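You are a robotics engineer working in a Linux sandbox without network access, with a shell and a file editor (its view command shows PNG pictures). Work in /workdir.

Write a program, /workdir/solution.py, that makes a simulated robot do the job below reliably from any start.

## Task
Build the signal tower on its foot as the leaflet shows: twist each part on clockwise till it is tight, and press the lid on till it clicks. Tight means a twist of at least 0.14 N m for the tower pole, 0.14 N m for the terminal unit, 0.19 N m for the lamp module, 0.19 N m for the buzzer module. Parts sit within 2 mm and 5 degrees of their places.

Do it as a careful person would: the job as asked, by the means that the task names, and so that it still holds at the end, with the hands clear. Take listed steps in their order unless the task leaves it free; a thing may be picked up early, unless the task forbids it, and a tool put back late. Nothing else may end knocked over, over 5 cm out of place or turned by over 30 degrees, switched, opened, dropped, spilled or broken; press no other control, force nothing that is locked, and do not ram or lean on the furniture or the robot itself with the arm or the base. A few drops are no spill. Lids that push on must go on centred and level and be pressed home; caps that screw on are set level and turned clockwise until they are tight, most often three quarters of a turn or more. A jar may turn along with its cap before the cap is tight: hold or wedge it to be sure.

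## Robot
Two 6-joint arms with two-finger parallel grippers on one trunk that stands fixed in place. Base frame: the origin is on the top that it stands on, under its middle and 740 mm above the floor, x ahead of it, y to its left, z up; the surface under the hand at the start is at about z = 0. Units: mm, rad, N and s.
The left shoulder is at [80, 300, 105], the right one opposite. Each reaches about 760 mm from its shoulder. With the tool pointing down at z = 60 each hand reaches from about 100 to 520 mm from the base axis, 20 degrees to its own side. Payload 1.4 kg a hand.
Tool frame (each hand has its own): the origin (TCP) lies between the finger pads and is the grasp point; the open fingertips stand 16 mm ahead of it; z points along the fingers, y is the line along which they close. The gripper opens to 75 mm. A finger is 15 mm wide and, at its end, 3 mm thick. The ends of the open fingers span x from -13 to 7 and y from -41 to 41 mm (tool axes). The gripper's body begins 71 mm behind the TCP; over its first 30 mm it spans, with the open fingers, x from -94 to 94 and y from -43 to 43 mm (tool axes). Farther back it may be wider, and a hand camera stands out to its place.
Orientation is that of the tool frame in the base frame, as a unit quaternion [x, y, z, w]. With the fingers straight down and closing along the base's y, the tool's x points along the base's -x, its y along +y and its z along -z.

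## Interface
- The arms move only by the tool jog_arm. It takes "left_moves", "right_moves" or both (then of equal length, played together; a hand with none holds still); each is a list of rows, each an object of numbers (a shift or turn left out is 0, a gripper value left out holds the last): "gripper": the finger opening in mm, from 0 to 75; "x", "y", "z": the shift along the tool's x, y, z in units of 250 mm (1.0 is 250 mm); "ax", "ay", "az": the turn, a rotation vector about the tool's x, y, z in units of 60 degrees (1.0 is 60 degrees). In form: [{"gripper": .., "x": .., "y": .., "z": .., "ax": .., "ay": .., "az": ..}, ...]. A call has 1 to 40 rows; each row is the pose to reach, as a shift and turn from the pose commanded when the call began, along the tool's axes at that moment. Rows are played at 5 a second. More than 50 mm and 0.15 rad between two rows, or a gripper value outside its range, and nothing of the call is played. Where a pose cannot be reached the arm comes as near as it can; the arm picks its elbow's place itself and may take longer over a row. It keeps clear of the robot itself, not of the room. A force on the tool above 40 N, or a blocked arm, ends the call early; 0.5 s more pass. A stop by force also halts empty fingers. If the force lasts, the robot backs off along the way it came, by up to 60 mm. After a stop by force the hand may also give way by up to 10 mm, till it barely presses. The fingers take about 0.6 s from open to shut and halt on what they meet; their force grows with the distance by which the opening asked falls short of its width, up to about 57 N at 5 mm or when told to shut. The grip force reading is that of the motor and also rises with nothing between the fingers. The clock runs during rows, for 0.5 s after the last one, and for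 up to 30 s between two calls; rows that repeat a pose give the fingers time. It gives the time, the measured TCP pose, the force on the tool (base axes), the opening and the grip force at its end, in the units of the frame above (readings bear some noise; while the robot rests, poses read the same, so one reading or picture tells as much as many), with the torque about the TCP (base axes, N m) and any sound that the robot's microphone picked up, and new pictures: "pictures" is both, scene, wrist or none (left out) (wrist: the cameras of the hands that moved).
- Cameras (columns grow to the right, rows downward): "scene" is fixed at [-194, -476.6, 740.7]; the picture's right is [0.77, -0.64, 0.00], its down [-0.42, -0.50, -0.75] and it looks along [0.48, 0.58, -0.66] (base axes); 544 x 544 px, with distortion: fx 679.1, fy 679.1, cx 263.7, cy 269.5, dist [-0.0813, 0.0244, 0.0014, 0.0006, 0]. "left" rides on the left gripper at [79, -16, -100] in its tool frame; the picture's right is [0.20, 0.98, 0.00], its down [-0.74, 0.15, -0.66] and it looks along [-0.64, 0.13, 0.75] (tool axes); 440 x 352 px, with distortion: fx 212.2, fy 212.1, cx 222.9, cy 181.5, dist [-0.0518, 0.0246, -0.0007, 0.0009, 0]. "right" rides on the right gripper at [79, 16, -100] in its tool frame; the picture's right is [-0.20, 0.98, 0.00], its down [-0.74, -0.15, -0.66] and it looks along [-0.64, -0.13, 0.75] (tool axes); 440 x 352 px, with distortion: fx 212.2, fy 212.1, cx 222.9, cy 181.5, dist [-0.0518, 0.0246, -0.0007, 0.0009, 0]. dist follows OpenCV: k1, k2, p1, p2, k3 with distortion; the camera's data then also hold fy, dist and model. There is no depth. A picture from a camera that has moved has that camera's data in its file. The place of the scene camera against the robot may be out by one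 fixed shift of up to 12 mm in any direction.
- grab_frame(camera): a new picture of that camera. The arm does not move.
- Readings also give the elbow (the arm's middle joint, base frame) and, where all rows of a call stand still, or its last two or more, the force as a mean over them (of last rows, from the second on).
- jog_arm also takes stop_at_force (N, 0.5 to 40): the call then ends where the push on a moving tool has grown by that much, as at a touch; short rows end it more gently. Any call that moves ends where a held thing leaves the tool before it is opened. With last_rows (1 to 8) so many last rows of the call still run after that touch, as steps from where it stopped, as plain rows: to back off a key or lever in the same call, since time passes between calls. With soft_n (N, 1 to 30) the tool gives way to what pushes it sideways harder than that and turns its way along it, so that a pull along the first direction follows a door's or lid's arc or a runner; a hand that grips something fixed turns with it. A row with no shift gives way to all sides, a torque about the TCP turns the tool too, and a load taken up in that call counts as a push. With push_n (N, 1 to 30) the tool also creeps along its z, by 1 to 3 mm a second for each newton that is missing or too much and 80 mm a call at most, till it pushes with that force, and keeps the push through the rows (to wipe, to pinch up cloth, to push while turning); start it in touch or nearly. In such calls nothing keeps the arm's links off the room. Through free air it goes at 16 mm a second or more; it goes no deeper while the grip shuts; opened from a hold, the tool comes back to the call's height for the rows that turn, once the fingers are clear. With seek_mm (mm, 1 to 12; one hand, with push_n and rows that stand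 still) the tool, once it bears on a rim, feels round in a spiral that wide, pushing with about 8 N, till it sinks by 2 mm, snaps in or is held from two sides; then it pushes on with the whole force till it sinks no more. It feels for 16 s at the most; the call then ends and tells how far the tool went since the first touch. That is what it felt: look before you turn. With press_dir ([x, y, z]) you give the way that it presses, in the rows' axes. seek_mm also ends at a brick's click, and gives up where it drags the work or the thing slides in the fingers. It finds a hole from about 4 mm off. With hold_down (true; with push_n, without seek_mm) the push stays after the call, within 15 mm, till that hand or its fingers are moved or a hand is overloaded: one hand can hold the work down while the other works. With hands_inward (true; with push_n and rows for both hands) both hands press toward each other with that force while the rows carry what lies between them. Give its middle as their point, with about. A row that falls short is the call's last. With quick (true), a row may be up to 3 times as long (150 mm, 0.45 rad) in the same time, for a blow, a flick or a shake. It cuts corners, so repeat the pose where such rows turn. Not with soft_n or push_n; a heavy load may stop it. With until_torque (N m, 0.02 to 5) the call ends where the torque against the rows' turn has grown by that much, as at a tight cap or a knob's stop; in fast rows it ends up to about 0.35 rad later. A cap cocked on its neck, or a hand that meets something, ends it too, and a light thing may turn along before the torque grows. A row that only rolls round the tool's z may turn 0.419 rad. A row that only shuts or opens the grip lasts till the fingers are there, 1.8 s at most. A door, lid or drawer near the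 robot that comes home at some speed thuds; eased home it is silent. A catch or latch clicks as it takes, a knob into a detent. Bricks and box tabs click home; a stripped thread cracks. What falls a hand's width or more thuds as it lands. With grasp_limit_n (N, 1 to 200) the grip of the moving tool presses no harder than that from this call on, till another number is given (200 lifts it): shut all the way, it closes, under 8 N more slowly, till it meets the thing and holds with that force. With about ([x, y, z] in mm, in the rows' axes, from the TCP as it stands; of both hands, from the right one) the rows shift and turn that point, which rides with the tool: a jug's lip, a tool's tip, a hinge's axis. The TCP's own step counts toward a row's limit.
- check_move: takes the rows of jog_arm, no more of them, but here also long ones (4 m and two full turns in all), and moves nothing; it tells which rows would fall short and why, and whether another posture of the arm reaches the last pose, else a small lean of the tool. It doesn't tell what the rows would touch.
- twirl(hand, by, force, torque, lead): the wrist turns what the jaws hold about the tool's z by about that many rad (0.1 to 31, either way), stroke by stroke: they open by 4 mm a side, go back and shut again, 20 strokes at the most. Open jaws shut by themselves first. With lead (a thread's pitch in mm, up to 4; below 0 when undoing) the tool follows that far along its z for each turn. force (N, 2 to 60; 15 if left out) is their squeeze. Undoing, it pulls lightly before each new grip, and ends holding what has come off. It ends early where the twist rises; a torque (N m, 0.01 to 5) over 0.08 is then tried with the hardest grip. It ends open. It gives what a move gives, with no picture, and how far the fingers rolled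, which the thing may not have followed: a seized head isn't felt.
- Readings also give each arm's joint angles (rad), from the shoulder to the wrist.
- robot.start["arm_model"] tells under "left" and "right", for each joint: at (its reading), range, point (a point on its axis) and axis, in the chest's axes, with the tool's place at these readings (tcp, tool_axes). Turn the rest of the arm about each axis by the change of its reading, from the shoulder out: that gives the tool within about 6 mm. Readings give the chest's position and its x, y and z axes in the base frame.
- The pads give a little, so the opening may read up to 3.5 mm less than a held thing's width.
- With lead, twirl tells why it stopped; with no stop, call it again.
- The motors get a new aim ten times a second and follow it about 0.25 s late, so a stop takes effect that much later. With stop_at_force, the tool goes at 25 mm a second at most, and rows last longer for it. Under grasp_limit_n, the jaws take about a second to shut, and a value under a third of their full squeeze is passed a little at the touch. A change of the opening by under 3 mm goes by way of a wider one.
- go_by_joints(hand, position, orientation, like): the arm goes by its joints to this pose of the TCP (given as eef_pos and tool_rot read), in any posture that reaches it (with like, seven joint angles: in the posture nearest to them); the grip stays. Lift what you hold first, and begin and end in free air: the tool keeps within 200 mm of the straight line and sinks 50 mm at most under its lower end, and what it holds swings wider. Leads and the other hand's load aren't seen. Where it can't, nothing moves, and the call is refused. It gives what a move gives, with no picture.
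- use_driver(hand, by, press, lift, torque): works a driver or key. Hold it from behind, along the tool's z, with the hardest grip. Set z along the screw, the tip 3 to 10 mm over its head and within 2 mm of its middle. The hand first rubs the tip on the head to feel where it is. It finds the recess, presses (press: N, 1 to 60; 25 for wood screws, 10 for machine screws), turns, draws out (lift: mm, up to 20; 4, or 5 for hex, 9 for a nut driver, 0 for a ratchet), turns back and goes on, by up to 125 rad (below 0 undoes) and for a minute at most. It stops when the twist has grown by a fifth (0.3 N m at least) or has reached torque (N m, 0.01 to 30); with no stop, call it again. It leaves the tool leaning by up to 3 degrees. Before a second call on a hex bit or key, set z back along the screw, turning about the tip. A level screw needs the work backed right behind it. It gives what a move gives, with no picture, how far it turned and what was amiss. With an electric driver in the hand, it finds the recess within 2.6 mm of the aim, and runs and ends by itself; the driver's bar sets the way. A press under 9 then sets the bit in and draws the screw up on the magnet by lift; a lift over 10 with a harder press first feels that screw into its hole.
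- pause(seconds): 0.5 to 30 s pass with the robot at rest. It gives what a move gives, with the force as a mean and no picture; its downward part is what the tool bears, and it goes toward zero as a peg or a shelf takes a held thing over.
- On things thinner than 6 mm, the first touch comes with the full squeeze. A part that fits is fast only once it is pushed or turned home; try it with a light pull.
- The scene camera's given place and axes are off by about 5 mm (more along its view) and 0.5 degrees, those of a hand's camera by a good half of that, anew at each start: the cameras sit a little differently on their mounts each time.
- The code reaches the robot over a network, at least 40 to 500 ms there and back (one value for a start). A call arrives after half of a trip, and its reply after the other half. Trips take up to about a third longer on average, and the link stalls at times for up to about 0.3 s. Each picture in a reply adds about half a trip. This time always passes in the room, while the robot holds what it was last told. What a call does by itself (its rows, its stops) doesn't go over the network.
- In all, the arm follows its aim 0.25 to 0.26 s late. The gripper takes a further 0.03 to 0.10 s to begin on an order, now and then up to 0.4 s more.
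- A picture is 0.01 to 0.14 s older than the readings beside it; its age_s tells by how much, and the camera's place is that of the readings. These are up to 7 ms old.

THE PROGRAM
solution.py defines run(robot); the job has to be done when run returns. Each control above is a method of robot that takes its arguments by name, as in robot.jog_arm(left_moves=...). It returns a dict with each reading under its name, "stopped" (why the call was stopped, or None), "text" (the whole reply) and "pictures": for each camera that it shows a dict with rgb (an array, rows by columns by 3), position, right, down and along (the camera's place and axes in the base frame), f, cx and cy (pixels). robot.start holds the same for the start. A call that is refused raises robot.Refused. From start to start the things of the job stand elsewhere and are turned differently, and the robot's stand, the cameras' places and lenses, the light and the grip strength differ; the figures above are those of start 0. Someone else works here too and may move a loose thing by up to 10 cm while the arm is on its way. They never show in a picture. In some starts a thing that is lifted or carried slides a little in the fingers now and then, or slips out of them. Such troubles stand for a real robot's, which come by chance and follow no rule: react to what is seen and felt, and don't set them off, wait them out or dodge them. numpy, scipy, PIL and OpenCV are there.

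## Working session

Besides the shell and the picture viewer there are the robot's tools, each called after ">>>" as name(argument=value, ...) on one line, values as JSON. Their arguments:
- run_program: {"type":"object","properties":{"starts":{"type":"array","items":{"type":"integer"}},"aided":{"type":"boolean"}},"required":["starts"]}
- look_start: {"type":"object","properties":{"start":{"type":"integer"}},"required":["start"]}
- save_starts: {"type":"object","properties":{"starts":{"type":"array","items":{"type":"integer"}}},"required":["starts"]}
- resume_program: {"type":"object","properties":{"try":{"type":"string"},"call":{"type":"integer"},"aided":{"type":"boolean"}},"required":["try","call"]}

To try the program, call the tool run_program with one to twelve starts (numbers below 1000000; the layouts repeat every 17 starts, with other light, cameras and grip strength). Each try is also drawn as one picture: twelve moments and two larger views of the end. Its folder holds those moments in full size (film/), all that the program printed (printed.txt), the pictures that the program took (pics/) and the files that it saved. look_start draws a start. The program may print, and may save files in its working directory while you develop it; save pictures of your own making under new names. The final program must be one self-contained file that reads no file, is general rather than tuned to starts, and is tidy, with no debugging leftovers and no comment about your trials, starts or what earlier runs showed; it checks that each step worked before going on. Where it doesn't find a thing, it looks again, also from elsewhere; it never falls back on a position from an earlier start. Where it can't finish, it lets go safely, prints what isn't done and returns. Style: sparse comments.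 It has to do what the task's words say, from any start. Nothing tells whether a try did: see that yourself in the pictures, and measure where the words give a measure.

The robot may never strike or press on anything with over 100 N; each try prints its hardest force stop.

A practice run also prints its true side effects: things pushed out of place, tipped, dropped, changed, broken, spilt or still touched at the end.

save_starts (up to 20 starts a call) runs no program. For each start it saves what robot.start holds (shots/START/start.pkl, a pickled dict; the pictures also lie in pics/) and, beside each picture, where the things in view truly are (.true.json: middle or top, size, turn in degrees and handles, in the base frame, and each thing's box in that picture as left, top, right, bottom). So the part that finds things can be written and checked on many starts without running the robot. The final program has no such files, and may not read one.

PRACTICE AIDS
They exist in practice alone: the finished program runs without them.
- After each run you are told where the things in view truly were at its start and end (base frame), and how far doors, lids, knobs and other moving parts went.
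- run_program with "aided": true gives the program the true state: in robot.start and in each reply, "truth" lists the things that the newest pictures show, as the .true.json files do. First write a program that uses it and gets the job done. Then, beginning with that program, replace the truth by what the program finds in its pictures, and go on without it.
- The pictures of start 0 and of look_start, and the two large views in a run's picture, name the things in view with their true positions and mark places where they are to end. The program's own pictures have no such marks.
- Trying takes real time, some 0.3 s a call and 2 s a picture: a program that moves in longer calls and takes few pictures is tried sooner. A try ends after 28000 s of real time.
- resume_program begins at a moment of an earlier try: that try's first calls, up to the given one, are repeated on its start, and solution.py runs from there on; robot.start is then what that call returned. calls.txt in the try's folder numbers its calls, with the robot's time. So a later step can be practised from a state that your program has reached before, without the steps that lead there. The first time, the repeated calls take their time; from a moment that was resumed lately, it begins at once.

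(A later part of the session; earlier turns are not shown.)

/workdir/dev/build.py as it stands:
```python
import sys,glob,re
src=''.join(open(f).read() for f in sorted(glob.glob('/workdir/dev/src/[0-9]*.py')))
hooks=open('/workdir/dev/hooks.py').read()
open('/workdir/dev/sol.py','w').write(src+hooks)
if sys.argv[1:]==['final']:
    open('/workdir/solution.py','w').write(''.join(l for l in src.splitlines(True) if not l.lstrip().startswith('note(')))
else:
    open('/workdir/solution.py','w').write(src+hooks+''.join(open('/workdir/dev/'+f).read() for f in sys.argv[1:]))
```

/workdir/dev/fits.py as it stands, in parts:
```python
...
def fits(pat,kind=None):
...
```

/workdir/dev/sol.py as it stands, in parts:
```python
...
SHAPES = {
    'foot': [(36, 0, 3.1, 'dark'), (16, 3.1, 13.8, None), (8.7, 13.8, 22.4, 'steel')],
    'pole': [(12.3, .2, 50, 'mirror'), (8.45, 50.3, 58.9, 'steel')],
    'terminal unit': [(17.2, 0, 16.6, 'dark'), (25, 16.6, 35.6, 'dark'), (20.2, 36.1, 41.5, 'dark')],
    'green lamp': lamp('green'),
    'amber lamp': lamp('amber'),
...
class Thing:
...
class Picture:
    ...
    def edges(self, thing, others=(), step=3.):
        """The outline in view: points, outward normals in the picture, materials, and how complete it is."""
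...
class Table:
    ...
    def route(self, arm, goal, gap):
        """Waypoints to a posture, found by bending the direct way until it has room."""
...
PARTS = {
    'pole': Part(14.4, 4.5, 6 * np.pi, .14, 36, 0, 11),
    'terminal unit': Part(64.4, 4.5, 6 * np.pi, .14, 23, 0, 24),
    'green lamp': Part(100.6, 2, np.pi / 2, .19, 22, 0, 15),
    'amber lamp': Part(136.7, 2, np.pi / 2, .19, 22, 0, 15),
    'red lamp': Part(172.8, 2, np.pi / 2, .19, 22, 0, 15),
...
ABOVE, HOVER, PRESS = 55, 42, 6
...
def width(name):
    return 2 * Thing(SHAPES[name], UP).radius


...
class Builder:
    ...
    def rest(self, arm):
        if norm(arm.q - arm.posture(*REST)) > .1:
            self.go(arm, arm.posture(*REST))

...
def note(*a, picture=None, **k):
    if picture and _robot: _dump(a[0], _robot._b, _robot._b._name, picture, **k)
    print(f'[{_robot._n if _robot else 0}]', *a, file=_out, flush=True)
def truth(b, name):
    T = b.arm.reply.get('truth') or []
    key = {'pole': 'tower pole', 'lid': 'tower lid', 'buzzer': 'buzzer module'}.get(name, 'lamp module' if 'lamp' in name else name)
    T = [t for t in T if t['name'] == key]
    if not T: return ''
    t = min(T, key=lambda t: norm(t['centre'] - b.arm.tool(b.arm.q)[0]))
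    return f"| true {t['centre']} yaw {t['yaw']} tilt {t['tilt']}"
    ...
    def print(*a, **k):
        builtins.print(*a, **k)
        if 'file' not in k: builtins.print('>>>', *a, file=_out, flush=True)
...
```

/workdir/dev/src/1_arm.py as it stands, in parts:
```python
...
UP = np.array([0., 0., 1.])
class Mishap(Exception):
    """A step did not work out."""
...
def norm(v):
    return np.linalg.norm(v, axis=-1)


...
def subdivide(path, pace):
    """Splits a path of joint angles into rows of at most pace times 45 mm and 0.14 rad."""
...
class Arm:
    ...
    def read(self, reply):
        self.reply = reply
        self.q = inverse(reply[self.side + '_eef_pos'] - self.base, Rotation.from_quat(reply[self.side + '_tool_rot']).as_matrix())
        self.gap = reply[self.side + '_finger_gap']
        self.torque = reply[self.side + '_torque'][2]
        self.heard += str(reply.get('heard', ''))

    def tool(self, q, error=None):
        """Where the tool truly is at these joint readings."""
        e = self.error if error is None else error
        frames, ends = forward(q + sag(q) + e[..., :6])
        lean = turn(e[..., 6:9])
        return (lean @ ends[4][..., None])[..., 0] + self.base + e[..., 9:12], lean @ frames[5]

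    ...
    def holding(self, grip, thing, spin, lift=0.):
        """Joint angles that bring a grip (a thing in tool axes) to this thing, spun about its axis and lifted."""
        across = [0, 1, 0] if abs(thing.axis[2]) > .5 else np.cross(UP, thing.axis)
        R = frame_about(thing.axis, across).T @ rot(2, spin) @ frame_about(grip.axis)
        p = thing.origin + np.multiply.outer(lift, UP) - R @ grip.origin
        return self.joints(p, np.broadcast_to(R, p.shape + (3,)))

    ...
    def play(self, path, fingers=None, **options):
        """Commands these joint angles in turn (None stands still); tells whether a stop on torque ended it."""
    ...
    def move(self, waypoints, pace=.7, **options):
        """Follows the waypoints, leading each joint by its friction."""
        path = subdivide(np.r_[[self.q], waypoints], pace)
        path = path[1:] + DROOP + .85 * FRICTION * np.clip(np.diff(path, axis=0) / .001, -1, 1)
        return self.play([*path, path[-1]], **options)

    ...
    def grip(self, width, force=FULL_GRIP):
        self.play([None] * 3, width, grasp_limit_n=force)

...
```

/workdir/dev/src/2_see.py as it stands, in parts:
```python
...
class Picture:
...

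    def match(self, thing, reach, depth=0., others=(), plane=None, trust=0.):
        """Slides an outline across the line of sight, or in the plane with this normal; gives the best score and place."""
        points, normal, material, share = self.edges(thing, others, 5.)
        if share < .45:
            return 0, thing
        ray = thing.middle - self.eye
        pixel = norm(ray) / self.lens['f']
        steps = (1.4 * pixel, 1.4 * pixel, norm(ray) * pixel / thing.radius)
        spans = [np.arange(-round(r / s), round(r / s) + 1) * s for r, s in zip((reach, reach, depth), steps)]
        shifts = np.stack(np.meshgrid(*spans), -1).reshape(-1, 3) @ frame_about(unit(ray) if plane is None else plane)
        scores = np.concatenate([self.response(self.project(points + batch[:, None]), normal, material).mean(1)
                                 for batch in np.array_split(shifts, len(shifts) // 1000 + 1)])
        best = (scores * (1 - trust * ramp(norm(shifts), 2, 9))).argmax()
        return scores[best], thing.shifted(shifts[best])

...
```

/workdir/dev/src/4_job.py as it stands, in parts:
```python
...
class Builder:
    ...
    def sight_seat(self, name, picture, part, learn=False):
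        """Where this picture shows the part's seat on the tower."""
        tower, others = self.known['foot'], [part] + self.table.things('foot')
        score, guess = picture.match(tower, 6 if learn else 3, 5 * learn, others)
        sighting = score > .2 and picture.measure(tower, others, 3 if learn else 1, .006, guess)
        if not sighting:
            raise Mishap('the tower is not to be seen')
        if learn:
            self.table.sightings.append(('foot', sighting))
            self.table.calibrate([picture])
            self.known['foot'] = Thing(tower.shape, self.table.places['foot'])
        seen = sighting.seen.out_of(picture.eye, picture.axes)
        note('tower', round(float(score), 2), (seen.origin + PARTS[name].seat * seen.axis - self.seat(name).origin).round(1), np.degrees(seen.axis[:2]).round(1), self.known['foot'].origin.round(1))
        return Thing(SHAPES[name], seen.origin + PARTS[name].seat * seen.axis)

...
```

View /workdir/dev/v.png

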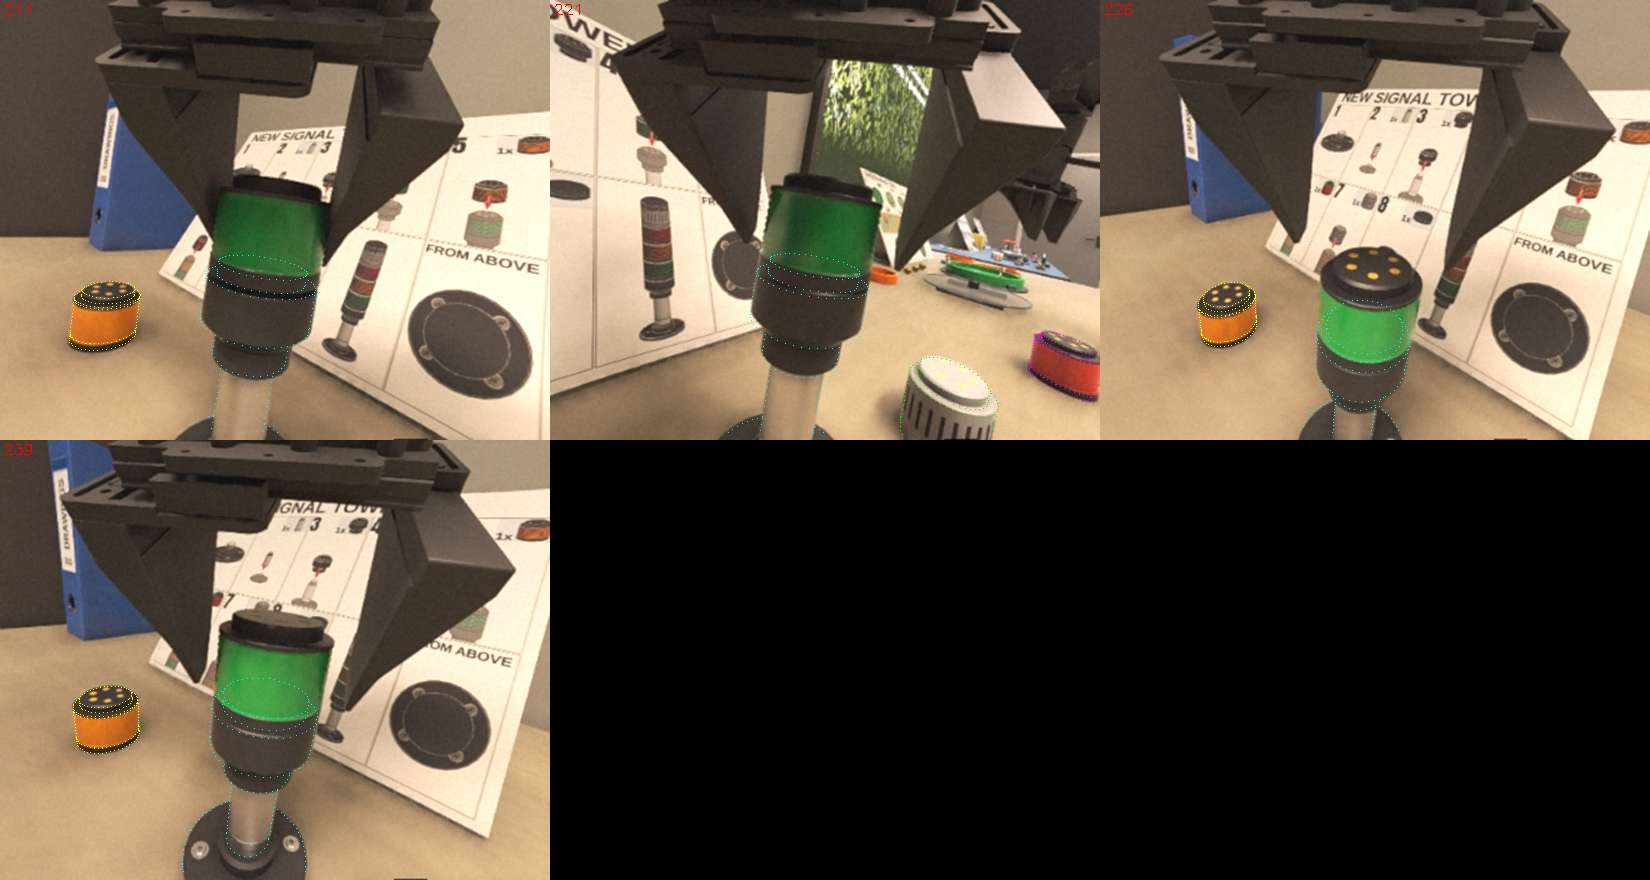

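```bash
cd /workdir; cat > dev/share.py <<'EOF'
from fits import *
S=[]
for f in fits('043_*','look'):
    p,name=f['p'],f['name']; tower=f['known']['foot']
    if norm((p.tool[0]-tower.origin)[:2])>30: continue
    seat=Thing(SHAPES[name],tower.origin+PARTS[name].seat*UP)
    if p.tool[0][2]-seat.origin[2]>45: continue
    S.append((round(p.edges(tower,[seat],5.)[3],2),name,f['run'],f['n'],round(np.arccos(-p.tool[1][2,2]),2)))
S.sort(); print(len(S)); [print(s) for s in S[:14]]
EOF
cd dev; python3 share.py
```

```text
329
(np.float64(0.32), 'green lamp', '043_start54', 249, np.float64(0.83))
(np.float64(0.32), 'green lamp', '043_start58', 206, np.float64(0.83))
(np.float64(0.34), 'green lamp', '043_start55', 206, np.float64(0.83))
(np.float64(0.35), 'green lamp', '043_start63', 196, np.float64(0.83))
(np.float64(0.38), 'green lamp', '043_start54', 252, np.float64(0.83))
(np.float64(0.38), 'green lamp', '043_start54', 258, np.float64(0.83))
(np.float64(0.38), 'green lamp', '043_start57', 198, np.float64(0.85))
(np.float64(0.38), 'green lamp', '043_start58', 209, np.float64(0.83))
(np.float64(0.39), 'terminal unit', '043_start59', 123, np.float64(0.73))
(np.float64(0.41), 'green lamp', '043_start55', 213, np.float64(0.83))
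(np.float64(0.42), 'green lamp', '043_start55', 219, np.float64(0.83))
(np.float64(0.43), 'green lamp', '043_start53', 208, np.float64(0.83))
(np.float64(0.43), 'green lamp', '043_start56', 185, np.float64(0.84))
(np.float64(0.43), 'green lamp', '043_start58', 221, np.float64(0.84))
```

```bash
cd /workdir; python3 - <<'EOF'
p='dev/src/2_see.py'; s=open(p).read()
s=s.replace("def match(self, thing, reach, depth=0., others=(), plane=None, trust=0.):","def match(self, thing, reach, depth=0., others=(), plane=None, trust=0., least=.45):")
s=s.replace("""        if share < .45:
            return 0, thing""","""        if share < least:
            return 0, thing""")
open(p,'w').write(s)
p='dev/src/4_job.py'; s=open(p).read()
s=s.replace("picture.match(tower, 6 if learn else 3, 5 * learn, others)","picture.match(tower, 6 if learn else 3, 5 * learn, others, least=.25)")
open(p,'w').write(s)
EOF
cat dev/c3.py; cat dev/sum.py; cat dev/lg.py; python3 dev/build.py c3.py
```

```text
_pick = Builder.pick
def _p(b, name, hold):
    _pick(b, name, hold)
    if name in b._todo:
        b._todo.remove(name); arm = b.arm; rng = b._rng
        spot = b.table.free_spots(name)[0]
        q = rng.uniform(LOWER + .15, UPPER - .15, (600000, 6)); p, R = arm.tool(q)
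        ok = (norm((p - spot)[:, :2]) < 40) & (p[:, 2] < b._h[1]) & (p[:, 2] > b._h[0]); q, R = q[ok], R[ok]
        ok = b.table.room(arm, q, 75, load=arm.held) > 20; q, R = q[ok], R[ok]
        i = ((R @ arm.held.axis)[:, 2] + rng.uniform(0, .5, len(q))).argmin()
        b.travel(arm, q[i]); arm.grip(75); arm.play([None] * 10); arm.grip(0)
        note('dropped', name, arm.tool(arm.q)[0], truth(b, name))
        raise Mishap('FORCED DROP')
Builder.pick = _p
_init = Builder.__init__
def _i(b, robot):
    _init(b, robot); b._todo = list(PARTS); b._h = (40, 110); b._rng = np.random.default_rng(int(abs(robot.start['left_eef_pos'][0]) * 10))
Builder.__init__ = _i
import sys,glob,re; sys.path.insert(0,'/workdir/dev')
from rec import load
import numpy as np
for d in sorted(sum([glob.glob('/workdir/runs/'+p) for p in sys.argv[1:]],[])):
    txt=open(d+'/notes.txt',errors='ignore').read(); out=[]
    for m in re.finditer(r'\[(\d+)\] follow (.*?) \[(.*?)\] \[(.*?)\] (?:\[(.*?)\]|False)',txt):
        v=np.array(m[5].split(),float) if m[5] else None
        if v is None or np.linalg.norm(v)>3.5: out.append(f"{m[1]}:{m[2][:5]}:{'lost' if v is None else v.round().astype(int).tolist()}")
    on=[float(x) for x in re.findall(r'on tower .*? ([\d.]+) \[',txt)]
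    loc=[float(x) for x in re.findall(r'locate .*? ([\d.]+) \[',txt)]
    print(d[14:],'loc %.2f on %.2f'%(min(loc or [0]),min(on or [0])),' '.join(out),'|',[l[4:60] for l in txt.splitlines() if l.startswith('>>>') and 'built' not in l])
import sys,glob; sys.path.insert(0,'/workdir/dev')
from rec import load
import numpy as np
L=load(glob.glob('/workdir/runs/'+sys.argv[1])[0]); a,b=int(sys.argv[2]),int(sys.argv[3]); key=sys.argv[4] if len(sys.argv)>4 else None
for i in range(a,min(b+1,len(L))):
    n,k,r=L[i]
    side='left' if 'left_moves' in k or k.get('hand')=='left' else 'right'
    rows=k.get(side+'_moves',[])
    if 'refused' in r: print(i,n,r); continue
    T=[(t['centre'],t['tilt']) for t in r.get('truth',[]) if key and key in t['name']]
    print(i,n[:3],side[0],len(rows),'t',r['time_s'],r[side+'_eef_pos'],'gap',r[side+'_finger_gap'],'F',np.round(r[side+'_force']).tolist(),r.get('heard') or '',(r['stopped'] or '')[:60],T)
    if 'out of reach' in r['text']: print('    ',[l for l in r['text'].splitlines() if 'reach' in l], np.round(r[side+'_joint angles'],2))
```

```bash
cd /workdir; cat > dev/c4.py <<'EOF'

_set_on = Builder.set_on
def _s(b, name, arc):
    if name in b._todo:
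        b._todo.remove(name); arm = b.arm; rng = b._rng
        b.rest(arm.other)
        goal = arm.holding(arm.held, b.seat(name), arc.spin, HOVER)
        path = subdivide(np.r_[[arm.q], b.table.route(arm, goal, arm.gap)], .7)
        k = int(rng.uniform(0, .9) * len(path)) + 1
        if k > 1: arm.move(path[1:k])
        arm.play(list(path[k:k + 3]) or [None], min(75, width(name) + 6)); arm.play([None] * 10); arm.grip(0)
        note('dropped', name, k, len(path), arm.tool(arm.q)[0], truth(b, name))
        raise Mishap('FORCED DROP')
    return _set_on(b, name, arc)
Builder.set_on = _s
_init = Builder.__init__
def _i(b, robot):
    _init(b, robot); b._rng = np.random.default_rng(int(abs(robot.start['left_eef_pos'][0]) * 10))
    b._todo = list(b._rng.choice(list(PARTS), 4, replace=False))
Builder.__init__ = _i
EOF
python3 dev/build.py c4.py
```

```text
(no output)
```

>>> run_program(starts=[64,65,66,67,68,69,70,71], aided=true)

```text
start 64: the program ran to its end; ended at 1174 s after 369 calls; force stops 0; side effects: none; picture: runs/044_start64/film.png
truly, at the start (base frame, mm): tower pole middle [256.0, -258.0, 30.0], turned 128.0 degrees; terminal unit middle [393.0, 217.0, 21.0], turned 178.0 degrees; lamp module middle [381.0, 127.0, 21.0], turned 115.0 degrees; lamp module middle [127.0, 171.0, 21.0], turned 93.0 degrees; lamp module middle [278.0, -73.0, 21.0], turned 179.0 degrees; buzzer module middle [276.0, 176.0, 21.0], turned -126.0 degrees; tower lid middle [405.0, -157.0, 8.0], turned 73.0 degrees; small maze ring middle [456.0, -411.0, 9.0], turned -30.0 degrees; ring binder middle [530.0, 520.0, 159.0], turned -90.0 degrees; clear cover middle [295.0, -530.0, 22.0], turned -70.0 degrees; cover rest middle [295.0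, -530.0, 6.0], turned -90.0 degrees; brass nut middle [445.0, -550.0, 8.0], turned -90.0 degrees; leaflet middle [564.0, 7.0, 133.0], turned -88.0 degrees
truly, at the end (base frame, mm): tower pole middle [300.0, 20.0, 44.0], turned -47.0 degrees; terminal unit middle [285.0, 121.0, 24.0], turned -60.0 degrees; lamp module middle [381.0, 127.0, 21.0], turned 115.0 degrees; lamp module middle [127.0, 171.0, 21.0], turned 93.0 degrees; lamp module middle [278.0, -73.0, 21.0], turned 179.0 degrees; buzzer module middle [253.0, 172.0, 21.0], turned -141.0 degrees; tower lid middle [405.0, -157.0, 8.0], turned 73.0 degrees; clear cover middle [295.0, -530.0, 22.0], turned -70.0 degrees; cover rest middle [295.0, -530.0, 6.0], turned -90.0 degrees; small maze ring middle [456.0, -411.0, 9.0], turned -30.0 degrees; brass nut middle [445.0, -550.0, 8.0], turned -90.0 degrees; ring binder middle [530.0, 520.0, 159.0], turned -90.0 degrees
pole: FORCED DROP
terminal unit: FORCED DROP
terminal unit: no hand can reach it
terminal unit: no hand can reach it
terminal unit: stopped in row 14 (left hand): the arm was blocked (forearm on something outside); the commanded pose is now the measured one
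terminal unit: no hand can reach it
terminal unit: stopped in row 36 (left hand): the arm was blocked (forearm on something outside); the commanded pose is now the measured one
terminal unit: stopped in row 25 (left hand): the arm was blocked (forearm on something outside); the commanded pose is now the measured one
terminal unit: stopped in row 5 (left hand): the arm was blocked (forearm on something outside); the commanded pose is now the measured one
terminal unit: stopped in row 4 (left hand): the arm was blocked (forearm on something outside); the commanded pose is now the measured one
terminal unit: stopped in row 5 (left hand): the arm was blocked; the commanded pose is now the measured one
terminal unit: stopped in row 4 (left hand): the arm was blocked; the commanded pose is now the measured one
terminal unit: stopped in row 6 (left hand): the arm was blocked (forearm on something outside); the commanded pose is now the measured one
terminal unit: stopped in row 3 (left hand): the arm was blocked; the commanded pose is now the measured one
Not done: terminal unit, green lamp, amber lamp, red lamp, buzzer, lid

start 65: the program ran to its end; ended at 1881 s after 469 calls; force stops 0; side effects: none; picture: runs/044_start65/film.png
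truly, at the start (base frame, mm): tower pole middle [363.0, -127.0, 30.0], turned -150.0 degrees; terminal unit middle [390.0, 366.0, 21.0], turned -40.0 degrees; lamp module middle [228.0, -30.0, 21.0], turned 115.0 degrees; lamp module middle [154.0, 209.0, 21.0], turned -171.0 degrees; buzzer module middle [366.0, 186.0, 21.0], turned 161.0 degrees; tower lid middle [370.0, -10.0, 8.0], turned 137.0 degrees; small maze ring middle [456.0, -361.0, 9.0], turned -30.0 degrees; clear cover middle [295.0, -480.0, 22.0], turned -70.0 degrees; brass nut middle [445.0, -500.0, 8.0], turned -90.0 degrees; cover rest middle [295.0, -480.0, 6.0], turned -90.0 degrees; leaflet middle [581.0, 68.0, 133.0], turned -91.0 degrees; ring binder middle [530.0, 570.0, 159.0], turned -90.0 degrees
truly, at the end (base frame, mm): tower pole middle [300.0, 70.0, 44.0], turned -2.0 degrees; terminal unit middle [468.0, 161.0, 21.0], turned -9.0 degrees; lamp module middle [228.0, -30.0, 21.0], turned 115.0 degrees; lamp module middle [154.0, 209.0, 21.0], turned -171.0 degrees; lamp module middle [287.0, -205.0, 21.0], turned -155.0 degrees; buzzer module middle [366.0, 186.0, 21.0], turned 161.0 degrees; tower lid middle [370.0, -10.0, 8.0], turned 137.0 degrees; clear cover middle [295.0, -480.0, 22.0], turned -70.0 degrees; cover rest middle [295.0, -480.0, 6.0], turned -90.0 degrees; small maze ring middle [456.0, -361.0, 9.0], turned -30.0 degrees; brass nut middle [445.0, -500.0, 8.0], turned -90.0 degrees; ring binder middle [530.0, 570.0, 159.0], turned -90.0 degrees
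pole: FORCED DROP
terminal unit: it is not where it was
terminal unit: FORCED DROP
terminal unit: no hand can reach it
terminal unit: no hand can reach it
terminal unit: stopped in row 11 (left hand): the arm was blocked (forearm on something outside); the commanded pose is now the measured one
terminal unit: it is nowhere to be seen
terminal unit: there is no free way
terminal unit: no hand can reach it
terminal unit: no hand can reach it
terminal unit: it is nowhere to be seen
Not done: terminal unit, green lamp, amber lamp, red lamp, buzzer, lid

start 66: the program ran to its end; ended at 1499 s after 711 calls; force stops 0; side effects: none; picture: runs/044_start66/film.png
truly, at the start (base frame, mm): tower pole middle [225.0, -207.0, 30.0], turned 63.0 degrees; terminal unit middle [391.0, -9.0, 21.0], turned -109.0 degrees; lamp module middle [288.0, -70.0, 21.0], turned -156.0 degrees; lamp module middle [335.0, 154.0, 21.0], turned 4.0 degrees; lamp module middle [145.0, 91.0, 21.0], turned 12.0 degrees; buzzer module middle [156.0, -10.0, 21.0], turned -73.0 degrees; tower lid middle [338.0, 231.0, 8.0], turned -1.0 degrees; small maze ring middle [456.0, -411.0, 9.0], turned -30.0 degrees; ring binder middle [530.0, 520.0, 159.0], turned -90.0 degrees; clear cover middle [295.0, -530.0, 22.0], turned -70.0 degrees; cover rest middle [295.0, -530.0, 6.0], turned -90.0 degrees; brass nut middle [445.0, -550.0, 8.0], turned -90.0 degrees; leaflet middle [576.0, 35.0, 133.0], turned -92.0 degrees
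truly, at the end (base frame, mm): terminal unit middle [300.0, 20.0, 85.0], turned -34.0 degrees; lamp module middle [300.0, 20.0, 122.0], turned -111.0 degrees; lamp module middle [300.0, 20.0, 158.0], turned -33.0 degrees; lamp module middle [300.0, 20.0, 194.0], turned -96.0 degrees; buzzer module middle [300.0, 20.0, 230.0], turned -77.0 degrees; tower lid middle [300.0, 20.0, 254.0], turned -40.0 degrees; clear cover middle [295.0, -530.0, 22.0], turned -70.0 degrees; cover rest middle [295.0, -530.0, 6.0], turned -90.0 degrees; small maze ring middle [456.0, -411.0, 9.0], turned -30.0 degrees; brass nut middle [445.0, -550.0, 8.0], turned -90.0 degrees; ring binder middle [530.0, 520.0, 159.0], turned -90.0 degrees
pole: FORCED DROP
pole: it found no way there; nothing moved
green lamp: FORCED DROP
red lamp: FORCED DROP
red lamp: it found no way there; nothing moved
buzzer: FORCED DROP
The tower is built.

start 67: the program ran to its end; ended at 1180 s after 602 calls; force stops 0; side effects: none; picture: runs/044_start67/film.png
truly, at the start (base frame, mm): tower pole middle [309.0, 271.0, 30.0], turned -173.0 degrees; terminal unit middle [404.0, 271.0, 21.0], turned 64.0 degrees; lamp module middle [208.0, -62.0, 21.0], turned 54.0 degrees; lamp module middle [169.0, 83.0, 21.0], turned -54.0 degrees; lamp module middle [265.0, -182.0, 21.0], turned -160.0 degrees; buzzer module middle [382.0, 13.0, 21.0], turned -17.0 degrees; tower lid middle [306.0, -26.0, 8.0], turned -171.0 degrees; small maze ring middle [456.0, -311.0, 9.0], turned -30.0 degrees; leaflet middle [578.0, 209.0, 133.0], turned -91.0 degrees; brass nut middle [445.0, -450.0, 8.0], turned -90.0 degrees; clear cover middle [295.0, -430.0, 22.0], turned -70.0 degrees; cover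 rest middle [295.0, -430.0, 6.0], turned -90.0 degrees; ring binder middle [530.0, 620.0, 159.0], turned -90.0 degrees; leaflet middle [591.0, -680.0, 133.0], turned -90.0 degrees
truly, at the end (base frame, mm): tower pole middle [300.0, 120.0, 44.0], turned -71.0 degrees; terminal unit middle [300.0, 120.0, 85.0], turned 113.0 degrees; lamp module middle [300.0, 120.0, 122.0], turned 143.0 degrees; lamp module middle [300.0, 120.0, 158.0], turned -98.0 degrees; lamp module middle [300.0, 120.0, 194.0], turned -101.0 degrees; buzzer module middle [300.0, 120.0, 230.0], turned -60.0 degrees; tower lid middle [300.0, 120.0, 254.0], turned 174.0 degrees; clear cover middle [295.0, -430.0, 22.0], turned -70.0 degrees; cover rest middle [295.0, -430.0, 6.0], turned -90.0 degrees; brass nut middle [445.0, -450.0, 8.0], turned -90.0 degrees; small maze ring middle [456.0, -311.0, 9.0], turned -30.0 degrees; leaflet middle [578.0, 209.0, 133.0], turned -91.0 degrees; ring binder middle [530.0, 620.0, 159.0], turned -90.0 degrees
pole: FORCED DROP
green lamp: FORCED DROP
green lamp: it found no way there; nothing moved
green lamp: it is not where it was
red lamp: FORCED DROP
buzzer: it has been moved
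buzzer: FORCED DROP
lid: it is not where it was
The tower is built.

start 68: the program ran to its end; ended at 1238 s after 583 calls; force stops 0; side effects: none; picture: runs/044_start68/film.png
truly, at the start (base frame, mm): tower pole middle [246.0, 40.0, 30.0], turned 21.0 degrees; terminal unit middle [174.0, 167.0, 21.0], turned 10.0 degrees; lamp module middle [388.0, -105.0, 21.0], turned -7.0 degrees; lamp module middle [374.0, 284.0, 21.0], turned -103.0 degrees; lamp module middle [191.0, -132.0, 21.0], turned 40.0 degrees; buzzer module middle [374.0, 54.0, 21.0], turned -136.0 degrees; tower lid middle [173.0, 64.0, 8.0], turned 167.0 degrees; small maze ring middle [456.0, -311.0, 9.0], turned -30.0 degrees; brass nut middle [445.0, -450.0, 8.0], turned -90.0 degrees; clear cover middle [295.0, -430.0, 22.0], turned -70.0 degrees; cover rest middle [295.0, -430.0, 6.0], turned -90.0 degrees; leaflet middle [569.0, 120.0, 133.0], turned -90.0 degrees; ring binder middle [530.0, 620.0, 159.0], turned -90.0 degrees; leaflet middle [591.0, -680.0, 133.0], turned -90.0 degrees
truly, at the end (base frame, mm): tower pole middle [300.0, 120.0, 44.0], turned 174.0 degrees; terminal unit middle [300.0, 120.0, 85.0], turned 116.0 degrees; lamp module middle [300.0, 120.0, 122.0], turned -24.0 degrees; lamp module middle [300.0, 120.0, 158.0], turned -175.0 degrees; lamp module middle [300.0, 120.0, 194.0], turned -176.0 degrees; buzzer module middle [300.0, 120.0, 230.0], turned -47.0 degrees; tower lid middle [300.0, 120.0, 254.0], turned 153.0 degrees; clear cover middle [295.0, -430.0, 22.0], turned -70.0 degrees; cover rest middle [295.0, -430.0, 6.0], turned -90.0 degrees; brass nut middle [445.0, -450.0, 8.0], turned -90.0 degrees; small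 maze ring middle [456.0, -311.0, 9.0], turned -30.0 degrees; ring binder middle [530.0, 620.0, 159.0], turned -90.0 degrees; leaflet middle [569.0, 120.0, 133.0], turned -90.0 degrees
pole: FORCED DROP
pole: no hand can take it to the tower
pole: it found no way there; nothing moved
green lamp: FORCED DROP
red lamp: FORCED DROP
red lamp: it found no way there; nothing moved
buzzer: FORCED DROP
The tower is built.

start 69: the program ran to its end; ended at 1704 s after 444 calls; force stops 0; side effects: none; picture: runs/044_start69/film.png
truly, at the start (base frame, mm): tower pole middle [295.0, 113.0, 30.0], turned 90.0 degrees; terminal unit middle [399.0, 113.0, 21.0], turned -137.0 degrees; lamp module middle [381.0, -103.0, 21.0], turned 7.0 degrees; lamp module middle [307.0, 273.0, 21.0], turned -107.0 degrees; lamp module middle [176.0, -68.0, 21.0], turned 80.0 degrees; buzzer module middle [296.0, 17.0, 21.0], turned -41.0 degrees; tower lid middle [278.0, -200.0, 8.0], turned 53.0 degrees; ring binder middle [530.0, 420.0, 159.0], turned -90.0 degrees; leaflet middle [569.0, -128.0, 133.0], turned -86.0 degrees; small maze ring middle [456.0, -511.0, 9.0], turned -30.0 degrees; clear cover middle [295.0, -630.0, 22.0], turned -70.0 degrees
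truly, at the end (base frame, mm): tower pole middle [482.0, 355.0, 12.0], turned -129.0 degrees; terminal unit middle [402.0, 113.0, 21.0], turned -138.0 degrees; lamp module middle [381.0, -103.0, 21.0], turned 7.0 degrees; lamp module middle [307.0, 273.0, 21.0], turned -107.0 degrees; lamp module middle [176.0, -68.0, 21.0], turned 80.0 degrees; buzzer module middle [420.0, -38.0, 21.0], turned -42.0 degrees; tower lid middle [278.0, -200.0, 8.0], turned 53.0 degrees; clear cover middle [295.0, -630.0, 22.0], turned -70.0 degrees; cover rest middle [295.0, -630.0, 6.0], turned -90.0 degrees; small maze ring middle [456.0, -511.0, 9.0], turned -30.0 degrees; ring binder middle [530.0, 420.0, 159.0], turned -90.0 degrees; brass nut middle [445.0, -650.0, 8.0], turned -90.0 degrees; leaflet middle [569.0, -128.0, 133.0], turned -86.0 degrees
pole: FORCED DROP
pole: no hand can reach it
pole: it is nowhere to be seen
pole: no hand can reach it
pole: no hand can reach it
pole: the fingers missed it
pole: it is nowhere to be seen
pole: the fingers missed it
pole: the fingers missed it
pole: the fingers missed it
Not done: pole, terminal unit, green lamp, amber lamp, red lamp, buzzer, lid

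start 70: the program ran to its end; ended at 3193 s after 968 calls; force stops 0; side effects: none; picture: runs/044_start70/film.png
truly, at the start (base frame, mm): tower pole middle [363.0, -34.0, 30.0], turned 38.0 degrees; terminal unit middle [386.0, 69.0, 21.0], turned -154.0 degrees; lamp module middle [386.0, -150.0, 21.0], turned 62.0 degrees; lamp module middle [399.0, 399.0, 21.0], turned 96.0 degrees; lamp module middle [197.0, 101.0, 21.0], turned 58.0 degrees; buzzer module middle [322.0, 296.0, 21.0], turned -48.0 degrees; tower lid middle [245.0, 14.0, 8.0], turned -13.0 degrees; small maze ring middle [456.0, -311.0, 9.0], turned -30.0 degrees; leaflet middle [573.0, 220.0, 133.0], turned -89.0 degrees; brass nut middle [445.0, -450.0, 8.0], turned -90.0 degrees; clear cover middle [295.0, -430.0, 22.0], turned -70.0 degrees; cover rest middle [295.0, -430.0, 6.0], turned -90.0 degrees; ring binder middle [530.0, 620.0, 159.0], turned -90.0 degrees; leaflet middle [591.0, -680.0, 133.0], turned -90.0 degrees
truly, at the end (base frame, mm): lamp module middle [300.0, 120.0, 122.0], turned 36.0 degrees; lamp module middle [300.0, 120.0, 158.0], turned 13.0 degrees; lamp module middle [151.0, 666.0, 21.0], turned 110.0 degrees; buzzer module middle [322.0, 296.0, 21.0], turned -48.0 degrees; clear cover middle [295.0, -430.0, 22.0], turned -70.0 degrees; cover rest middle [295.0, -430.0, 6.0], turned -90.0 degrees; small maze ring middle [456.0, -311.0, 9.0], turned -30.0 degrees; brass nut middle [445.0, -450.0, 8.0], turned -90.0 degrees; leaflet middle [573.0, 220.0, 133.0], turned -89.0 degrees; ring binder middle [530.0, 620.0, 159.0], turned -90.0 degrees
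pole: FORCED DROP
terminal unit: it is not where it was
green lamp: FORCED DROP
green lamp: it found no way there; nothing moved
red lamp: FORCED DROP
red lamp: it is nowhere to be seen
red lamp: it is nowhere to be seen
red lamp: it is nowhere to be seen
red lamp: there is no free way
red lamp: it is nowhere to be seen
red lamp: there is no free way
red lamp: it is nowhere to be seen
red lamp: there is no free way
red lamp: it is nowhere to be seen
Not done: red lamp, buzzer, lid

start 71: the program ran to its end; ended at 1119 s after 685 calls; force stops 0; side effects: none; picture: runs/044_start71/film.png
truly, at the start (base frame, mm): tower pole middle [191.0, -192.0, 30.0], turned 122.0 degrees; terminal unit middle [184.0, 54.0, 21.0], turned 99.0 degrees; lamp module middle [255.0, -115.0, 21.0], turned 100.0 degrees; lamp module middle [295.0, 291.0, 21.0], turned 135.0 degrees; lamp module middle [120.0, -72.0, 21.0], turned -46.0 degrees; buzzer module middle [372.0, 84.0, 21.0], turned -136.0 degrees; tower lid middle [256.0, 144.0, 8.0], turned -108.0 degrees; small maze ring middle [456.0, -411.0, 9.0], turned -30.0 degrees; ring binder middle [530.0, 520.0, 159.0], turned -90.0 degrees; clear cover middle [295.0, -530.0, 22.0], turned -70.0 degrees; cover rest middle [295.0, -530.0, 6.0], turned -90.0 degrees; brass nut middle [445.0, -550.0, 8.0], turned -90.0 degrees; leaflet middle [537.0, -30.0, 133.0], turned -95.0 degrees
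truly, at the end (base frame, mm): tower pole middle [224.0, 75.0, 13.0], turned -125.0 degrees; terminal unit middle [184.0, 54.0, 21.0], turned 99.0 degrees; lamp module middle [270.0, -59.0, 21.0], turned 100.0 degrees; lamp module middle [295.0, 291.0, 21.0], turned 135.0 degrees; lamp module middle [120.0, -72.0, 21.0], turned -46.0 degrees; buzzer module middle [372.0, 84.0, 21.0], turned -136.0 degrees; tower lid middle [256.0, 144.0, 8.0], turned -108.0 degrees; clear cover middle [295.0, -530.0, 22.0], turned -70.0 degrees; cover rest middle [295.0, -530.0, 6.0], turned -90.0 degrees; small maze ring middle [456.0, -411.0, 9.0], turned -30.0 degrees; brass nut middle [445.0, -550.0, 8.0], turned -90.0 degrees; ring binder middle [530.0, 520.0, 159.0], turned -90.0 degrees
pole: FORCED DROP
pole: it has been moved
pole: it found no way there; nothing moved
pole: it has been moved
pole: it does not go on
pole: it does not go on
pole: it does not go on
pole: it is not on the tower
pole: no hand can reach it
pole: it has been moved
Not done: pole, terminal unit, green lamp, amber lamp, red lamp, buzzer, lid
```

```bash
cd /workdir; awk '/dropped terminal/{f=1} f' runs/044_start64/notes.txt | grep -v "route" | cut -c1-210 | head -50
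```

```text
[155] dropped terminal unit 4 18 [334.75 192.47 112.89] | true [285.0, 121.0, 24.0] yaw -60.0 tilt 69
>>> terminal unit: FORCED DROP
[163] search terminal unit 128 [(0.29, [259.0, 104.0]), (0.28, [268.0, 123.0]), (0.27, [254.0, 108.0])]
[167] search terminal unit 133 [(0.34, [261.0, 105.0]), (0.3, [254.0, 107.0]), (0.29, [251.0, 106.0])]
[167] identify terminal unit [(0.66, [268.0, 123.0, 25.0], [0.4, 0.8, 0.4]), (0.57, [268.0, 121.0, 25.0], [0.6, 0.7, 0.4]), (0.55, [266.0, 121.0, 25.0], [0.7, 0.7, 0.0])]
[167] rescue terminal unit left [ 2.17   inf -3.14]
>>> terminal unit: no hand can reach it
[174] search terminal unit 113 [(0.18, [261.0, 104.0]), (0.18, [270.0, 124.0]), (0.18, [254.0, 108.0])]
[178] search terminal unit 128 [(0.18, [262.0, 104.0]), (0.18, [269.0, 124.0]), (0.17, [269.0, 124.0])]
[178] identify terminal unit [(0.73, [269.0, 122.0, 25.0], [0.5, 0.8, 0.4]), (0.57, [269.0, 122.0, 25.0], [0.6, 0.7, 0.4]), (0.57, [269.0, 124.0, 25.0], [0.4, 0.9, 0.0])]
[178] rescue terminal unit left [ 2.17   inf -3.14]
>>> terminal unit: no hand can reach it
[185] search terminal unit 124 [(0.12, [585.0, -271.0]), (0.1, [379.0, 449.0]), (0.09, [475.0, -33.0])]
[191] search terminal unit 132 [(0.16, [641.0, -411.0]), (0.11, [289.0, -405.0]), (0.1, [379.0, 449.0])]
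[191] identify terminal unit [(-0.0, [284.0, 22.0, 87.0], [0.0, -0.0, 1.0])]
[195] search terminal unit 138 [(0.19, [224.0, 148.0]), (0.19, [217.0, 152.0]), (0.15, [639.0, -406.0])]
[201] search terminal unit 140 [(0.15, [639.0, -406.0]), (0.14, [304.0, -459.0]), (0.11, [289.0, -405.0])]
[201] identify terminal unit [(0.03, [284.0, 22.0, 87.0], [0.0, -0.0, 1.0])]
[205] search terminal unit 137 [(0.15, [639.0, -406.0]), (0.11, [148.0, 551.0]), (0.1, [376.0, 433.0])]
[211] search terminal unit 137 [(0.12, [655.0, -459.0]), (0.11, [148.0, 551.0]), (0.1, [376.0, 433.0])]
[211] identify terminal unit [(0.19, [649.0, -408.0, 21.0], [-0.0, 0.0, 1.0]), (0.03, [284.0, 22.0, 87.0], [0.0, -0.0, 1.0])]
[215] search terminal unit 137 [(0.13, [655.0, -442.0]), (0.11, [148.0, 551.0]), (0.1, [376.0, 433.0])]
[219] search terminal unit 136 [(0.15, [655.0, -442.0]), (0.11, [148.0, 551.0]), (0.1, [376.0, 433.0])]
[219] identify terminal unit [(0.26, [655.0, -442.0, 21.0], [0.0, 0.0, 1.0]), (0.04, [284.0, 22.0, 87.0], [-0.0, -0.0, 1.0])]
[223] search terminal unit 136 [(0.12, [268.0, 541.0]), (0.1, [148.0, 550.0]), (0.1, [374.0, 432.0])]
>>> terminal unit: stopped in row 14 (left hand): the arm was blocked (forearm on something outside); the commanded pose is now the measured one
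[234] search terminal unit 127 [(0.12, [542.0, -248.0]), (0.12, [225.0, 144.0]), (0.11, [226.0, 143.0])]
[240] search terminal unit 134 [(0.12, [285.0, -458.0]), (0.12, [225.0, 144.0]), (0.11, [226.0, 143.0])]
[240] identify terminal unit [(0.07, [284.0, 22.0, 87.0], [-0.0, -0.0, 1.0])]
[244] search terminal unit 137 [(0.17, [223.0, 143.0]), (0.16, [233.0, 143.0]), (0.14, [233.0, 177.0])]
[250] search terminal unit 138 [(0.17, [226.0, 142.0]), (0.17, [227.0, 143.0]), (0.12, [285.0, -458.0])]
[250] identify terminal unit [(0.21, [234.0, 161.0, 25.0], [0.4, 0.9, 0.0]), (0.2, [234.0, 161.0, 25.0], [0.3, 0.9, 0.4]), (0.07, [284.0, 22.0, 87.0], [-0.0, -0.0, 1.0])]
[254] search terminal unit 137 [(0.12, [285.0, -458.0]), (0.11, [228.0, -338.0]), (0.1, [274.0, -464.0])]
[260] search terminal unit 133 [(0.11, [235.0, -300.0]), (0.09, [260.0, 104.0]), (0.09, [253.0, 108.0])]
[260] identify terminal unit [(0.07, [284.0, 22.0, 87.0], [-0.0, -0.0, 1.0])]
[264] search terminal unit 133 [(0.09, [260.0, 104.0]), (0.09, [253.0, 108.0]), (0.09, [268.0, 126.0])]
[270] search terminal unit 133 [(0.11, [616.0, -534.0]), (0.1, [260.0, 105.0]), (0.09, [100.0, -165.0])]
[270] identify terminal unit [(0.7, [267.0, 123.0, 25.0], [0.5, 0.8, 0.4]), (0.62, [267.0, 123.0, 25.0], [0.6, 0.7, 0.4]), (0.53, [267.0, 121.0, 25.0], [0.4, 0.9, 0.0])]
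[270] rescue terminal unit left [ 2.17   inf -3.14]
>>> terminal unit: no hand can reach it
[277] search terminal unit 130 [(0.16, [382.0, 499.0]), (0.14, [521.0, 292.0]), (0.12, [208.0, 172.0])]
[281] search terminal unit 135 [(0.19, [153.0, 645.0]), (0.19, [130.0, 639.0]), (0.19, [169.0, 608.0])]
[281] identify terminal unit [(0.0, [284.0, 22.0, 87.0], [0.0, 0.0, 1.0])]
[285] search terminal unit 138 [(0.19, [153.0, 645.0]), (0.19, [130.0, 639.0]), (0.19, [169.0, 608.0])]
>>> terminal unit: stopped in row 36 (left hand): the arm was blocked (forearm on something outside); the commanded pose is now the measured one
[294] search terminal unit 122 [(0.16, [260.0, -294.0]), (0.1, [333.0, 114.0]), (0.09, [473.0, 191.0])]
[300] search terminal unit 162 [(0.15, [400.0, -539.0]), (0.13, [398.0, -530.0]), (0.13, [427.0, -533.0])]
[300] identify terminal unit [(-0.01, [284.0, 22.0, 87.0], [0.0, 0.0, 1.0])]
[304] search terminal unit 131 [(0.11, [383.0, 419.0]), (0.09, [80.0, 190.0]), (0.09, [244.0, 566.0])]
[310] search terminal unit 130 [(0.09, [80.0, 190.0]), (0.09, [481.0, -506.0]), (0.09, [334.0, 566.0])]
```

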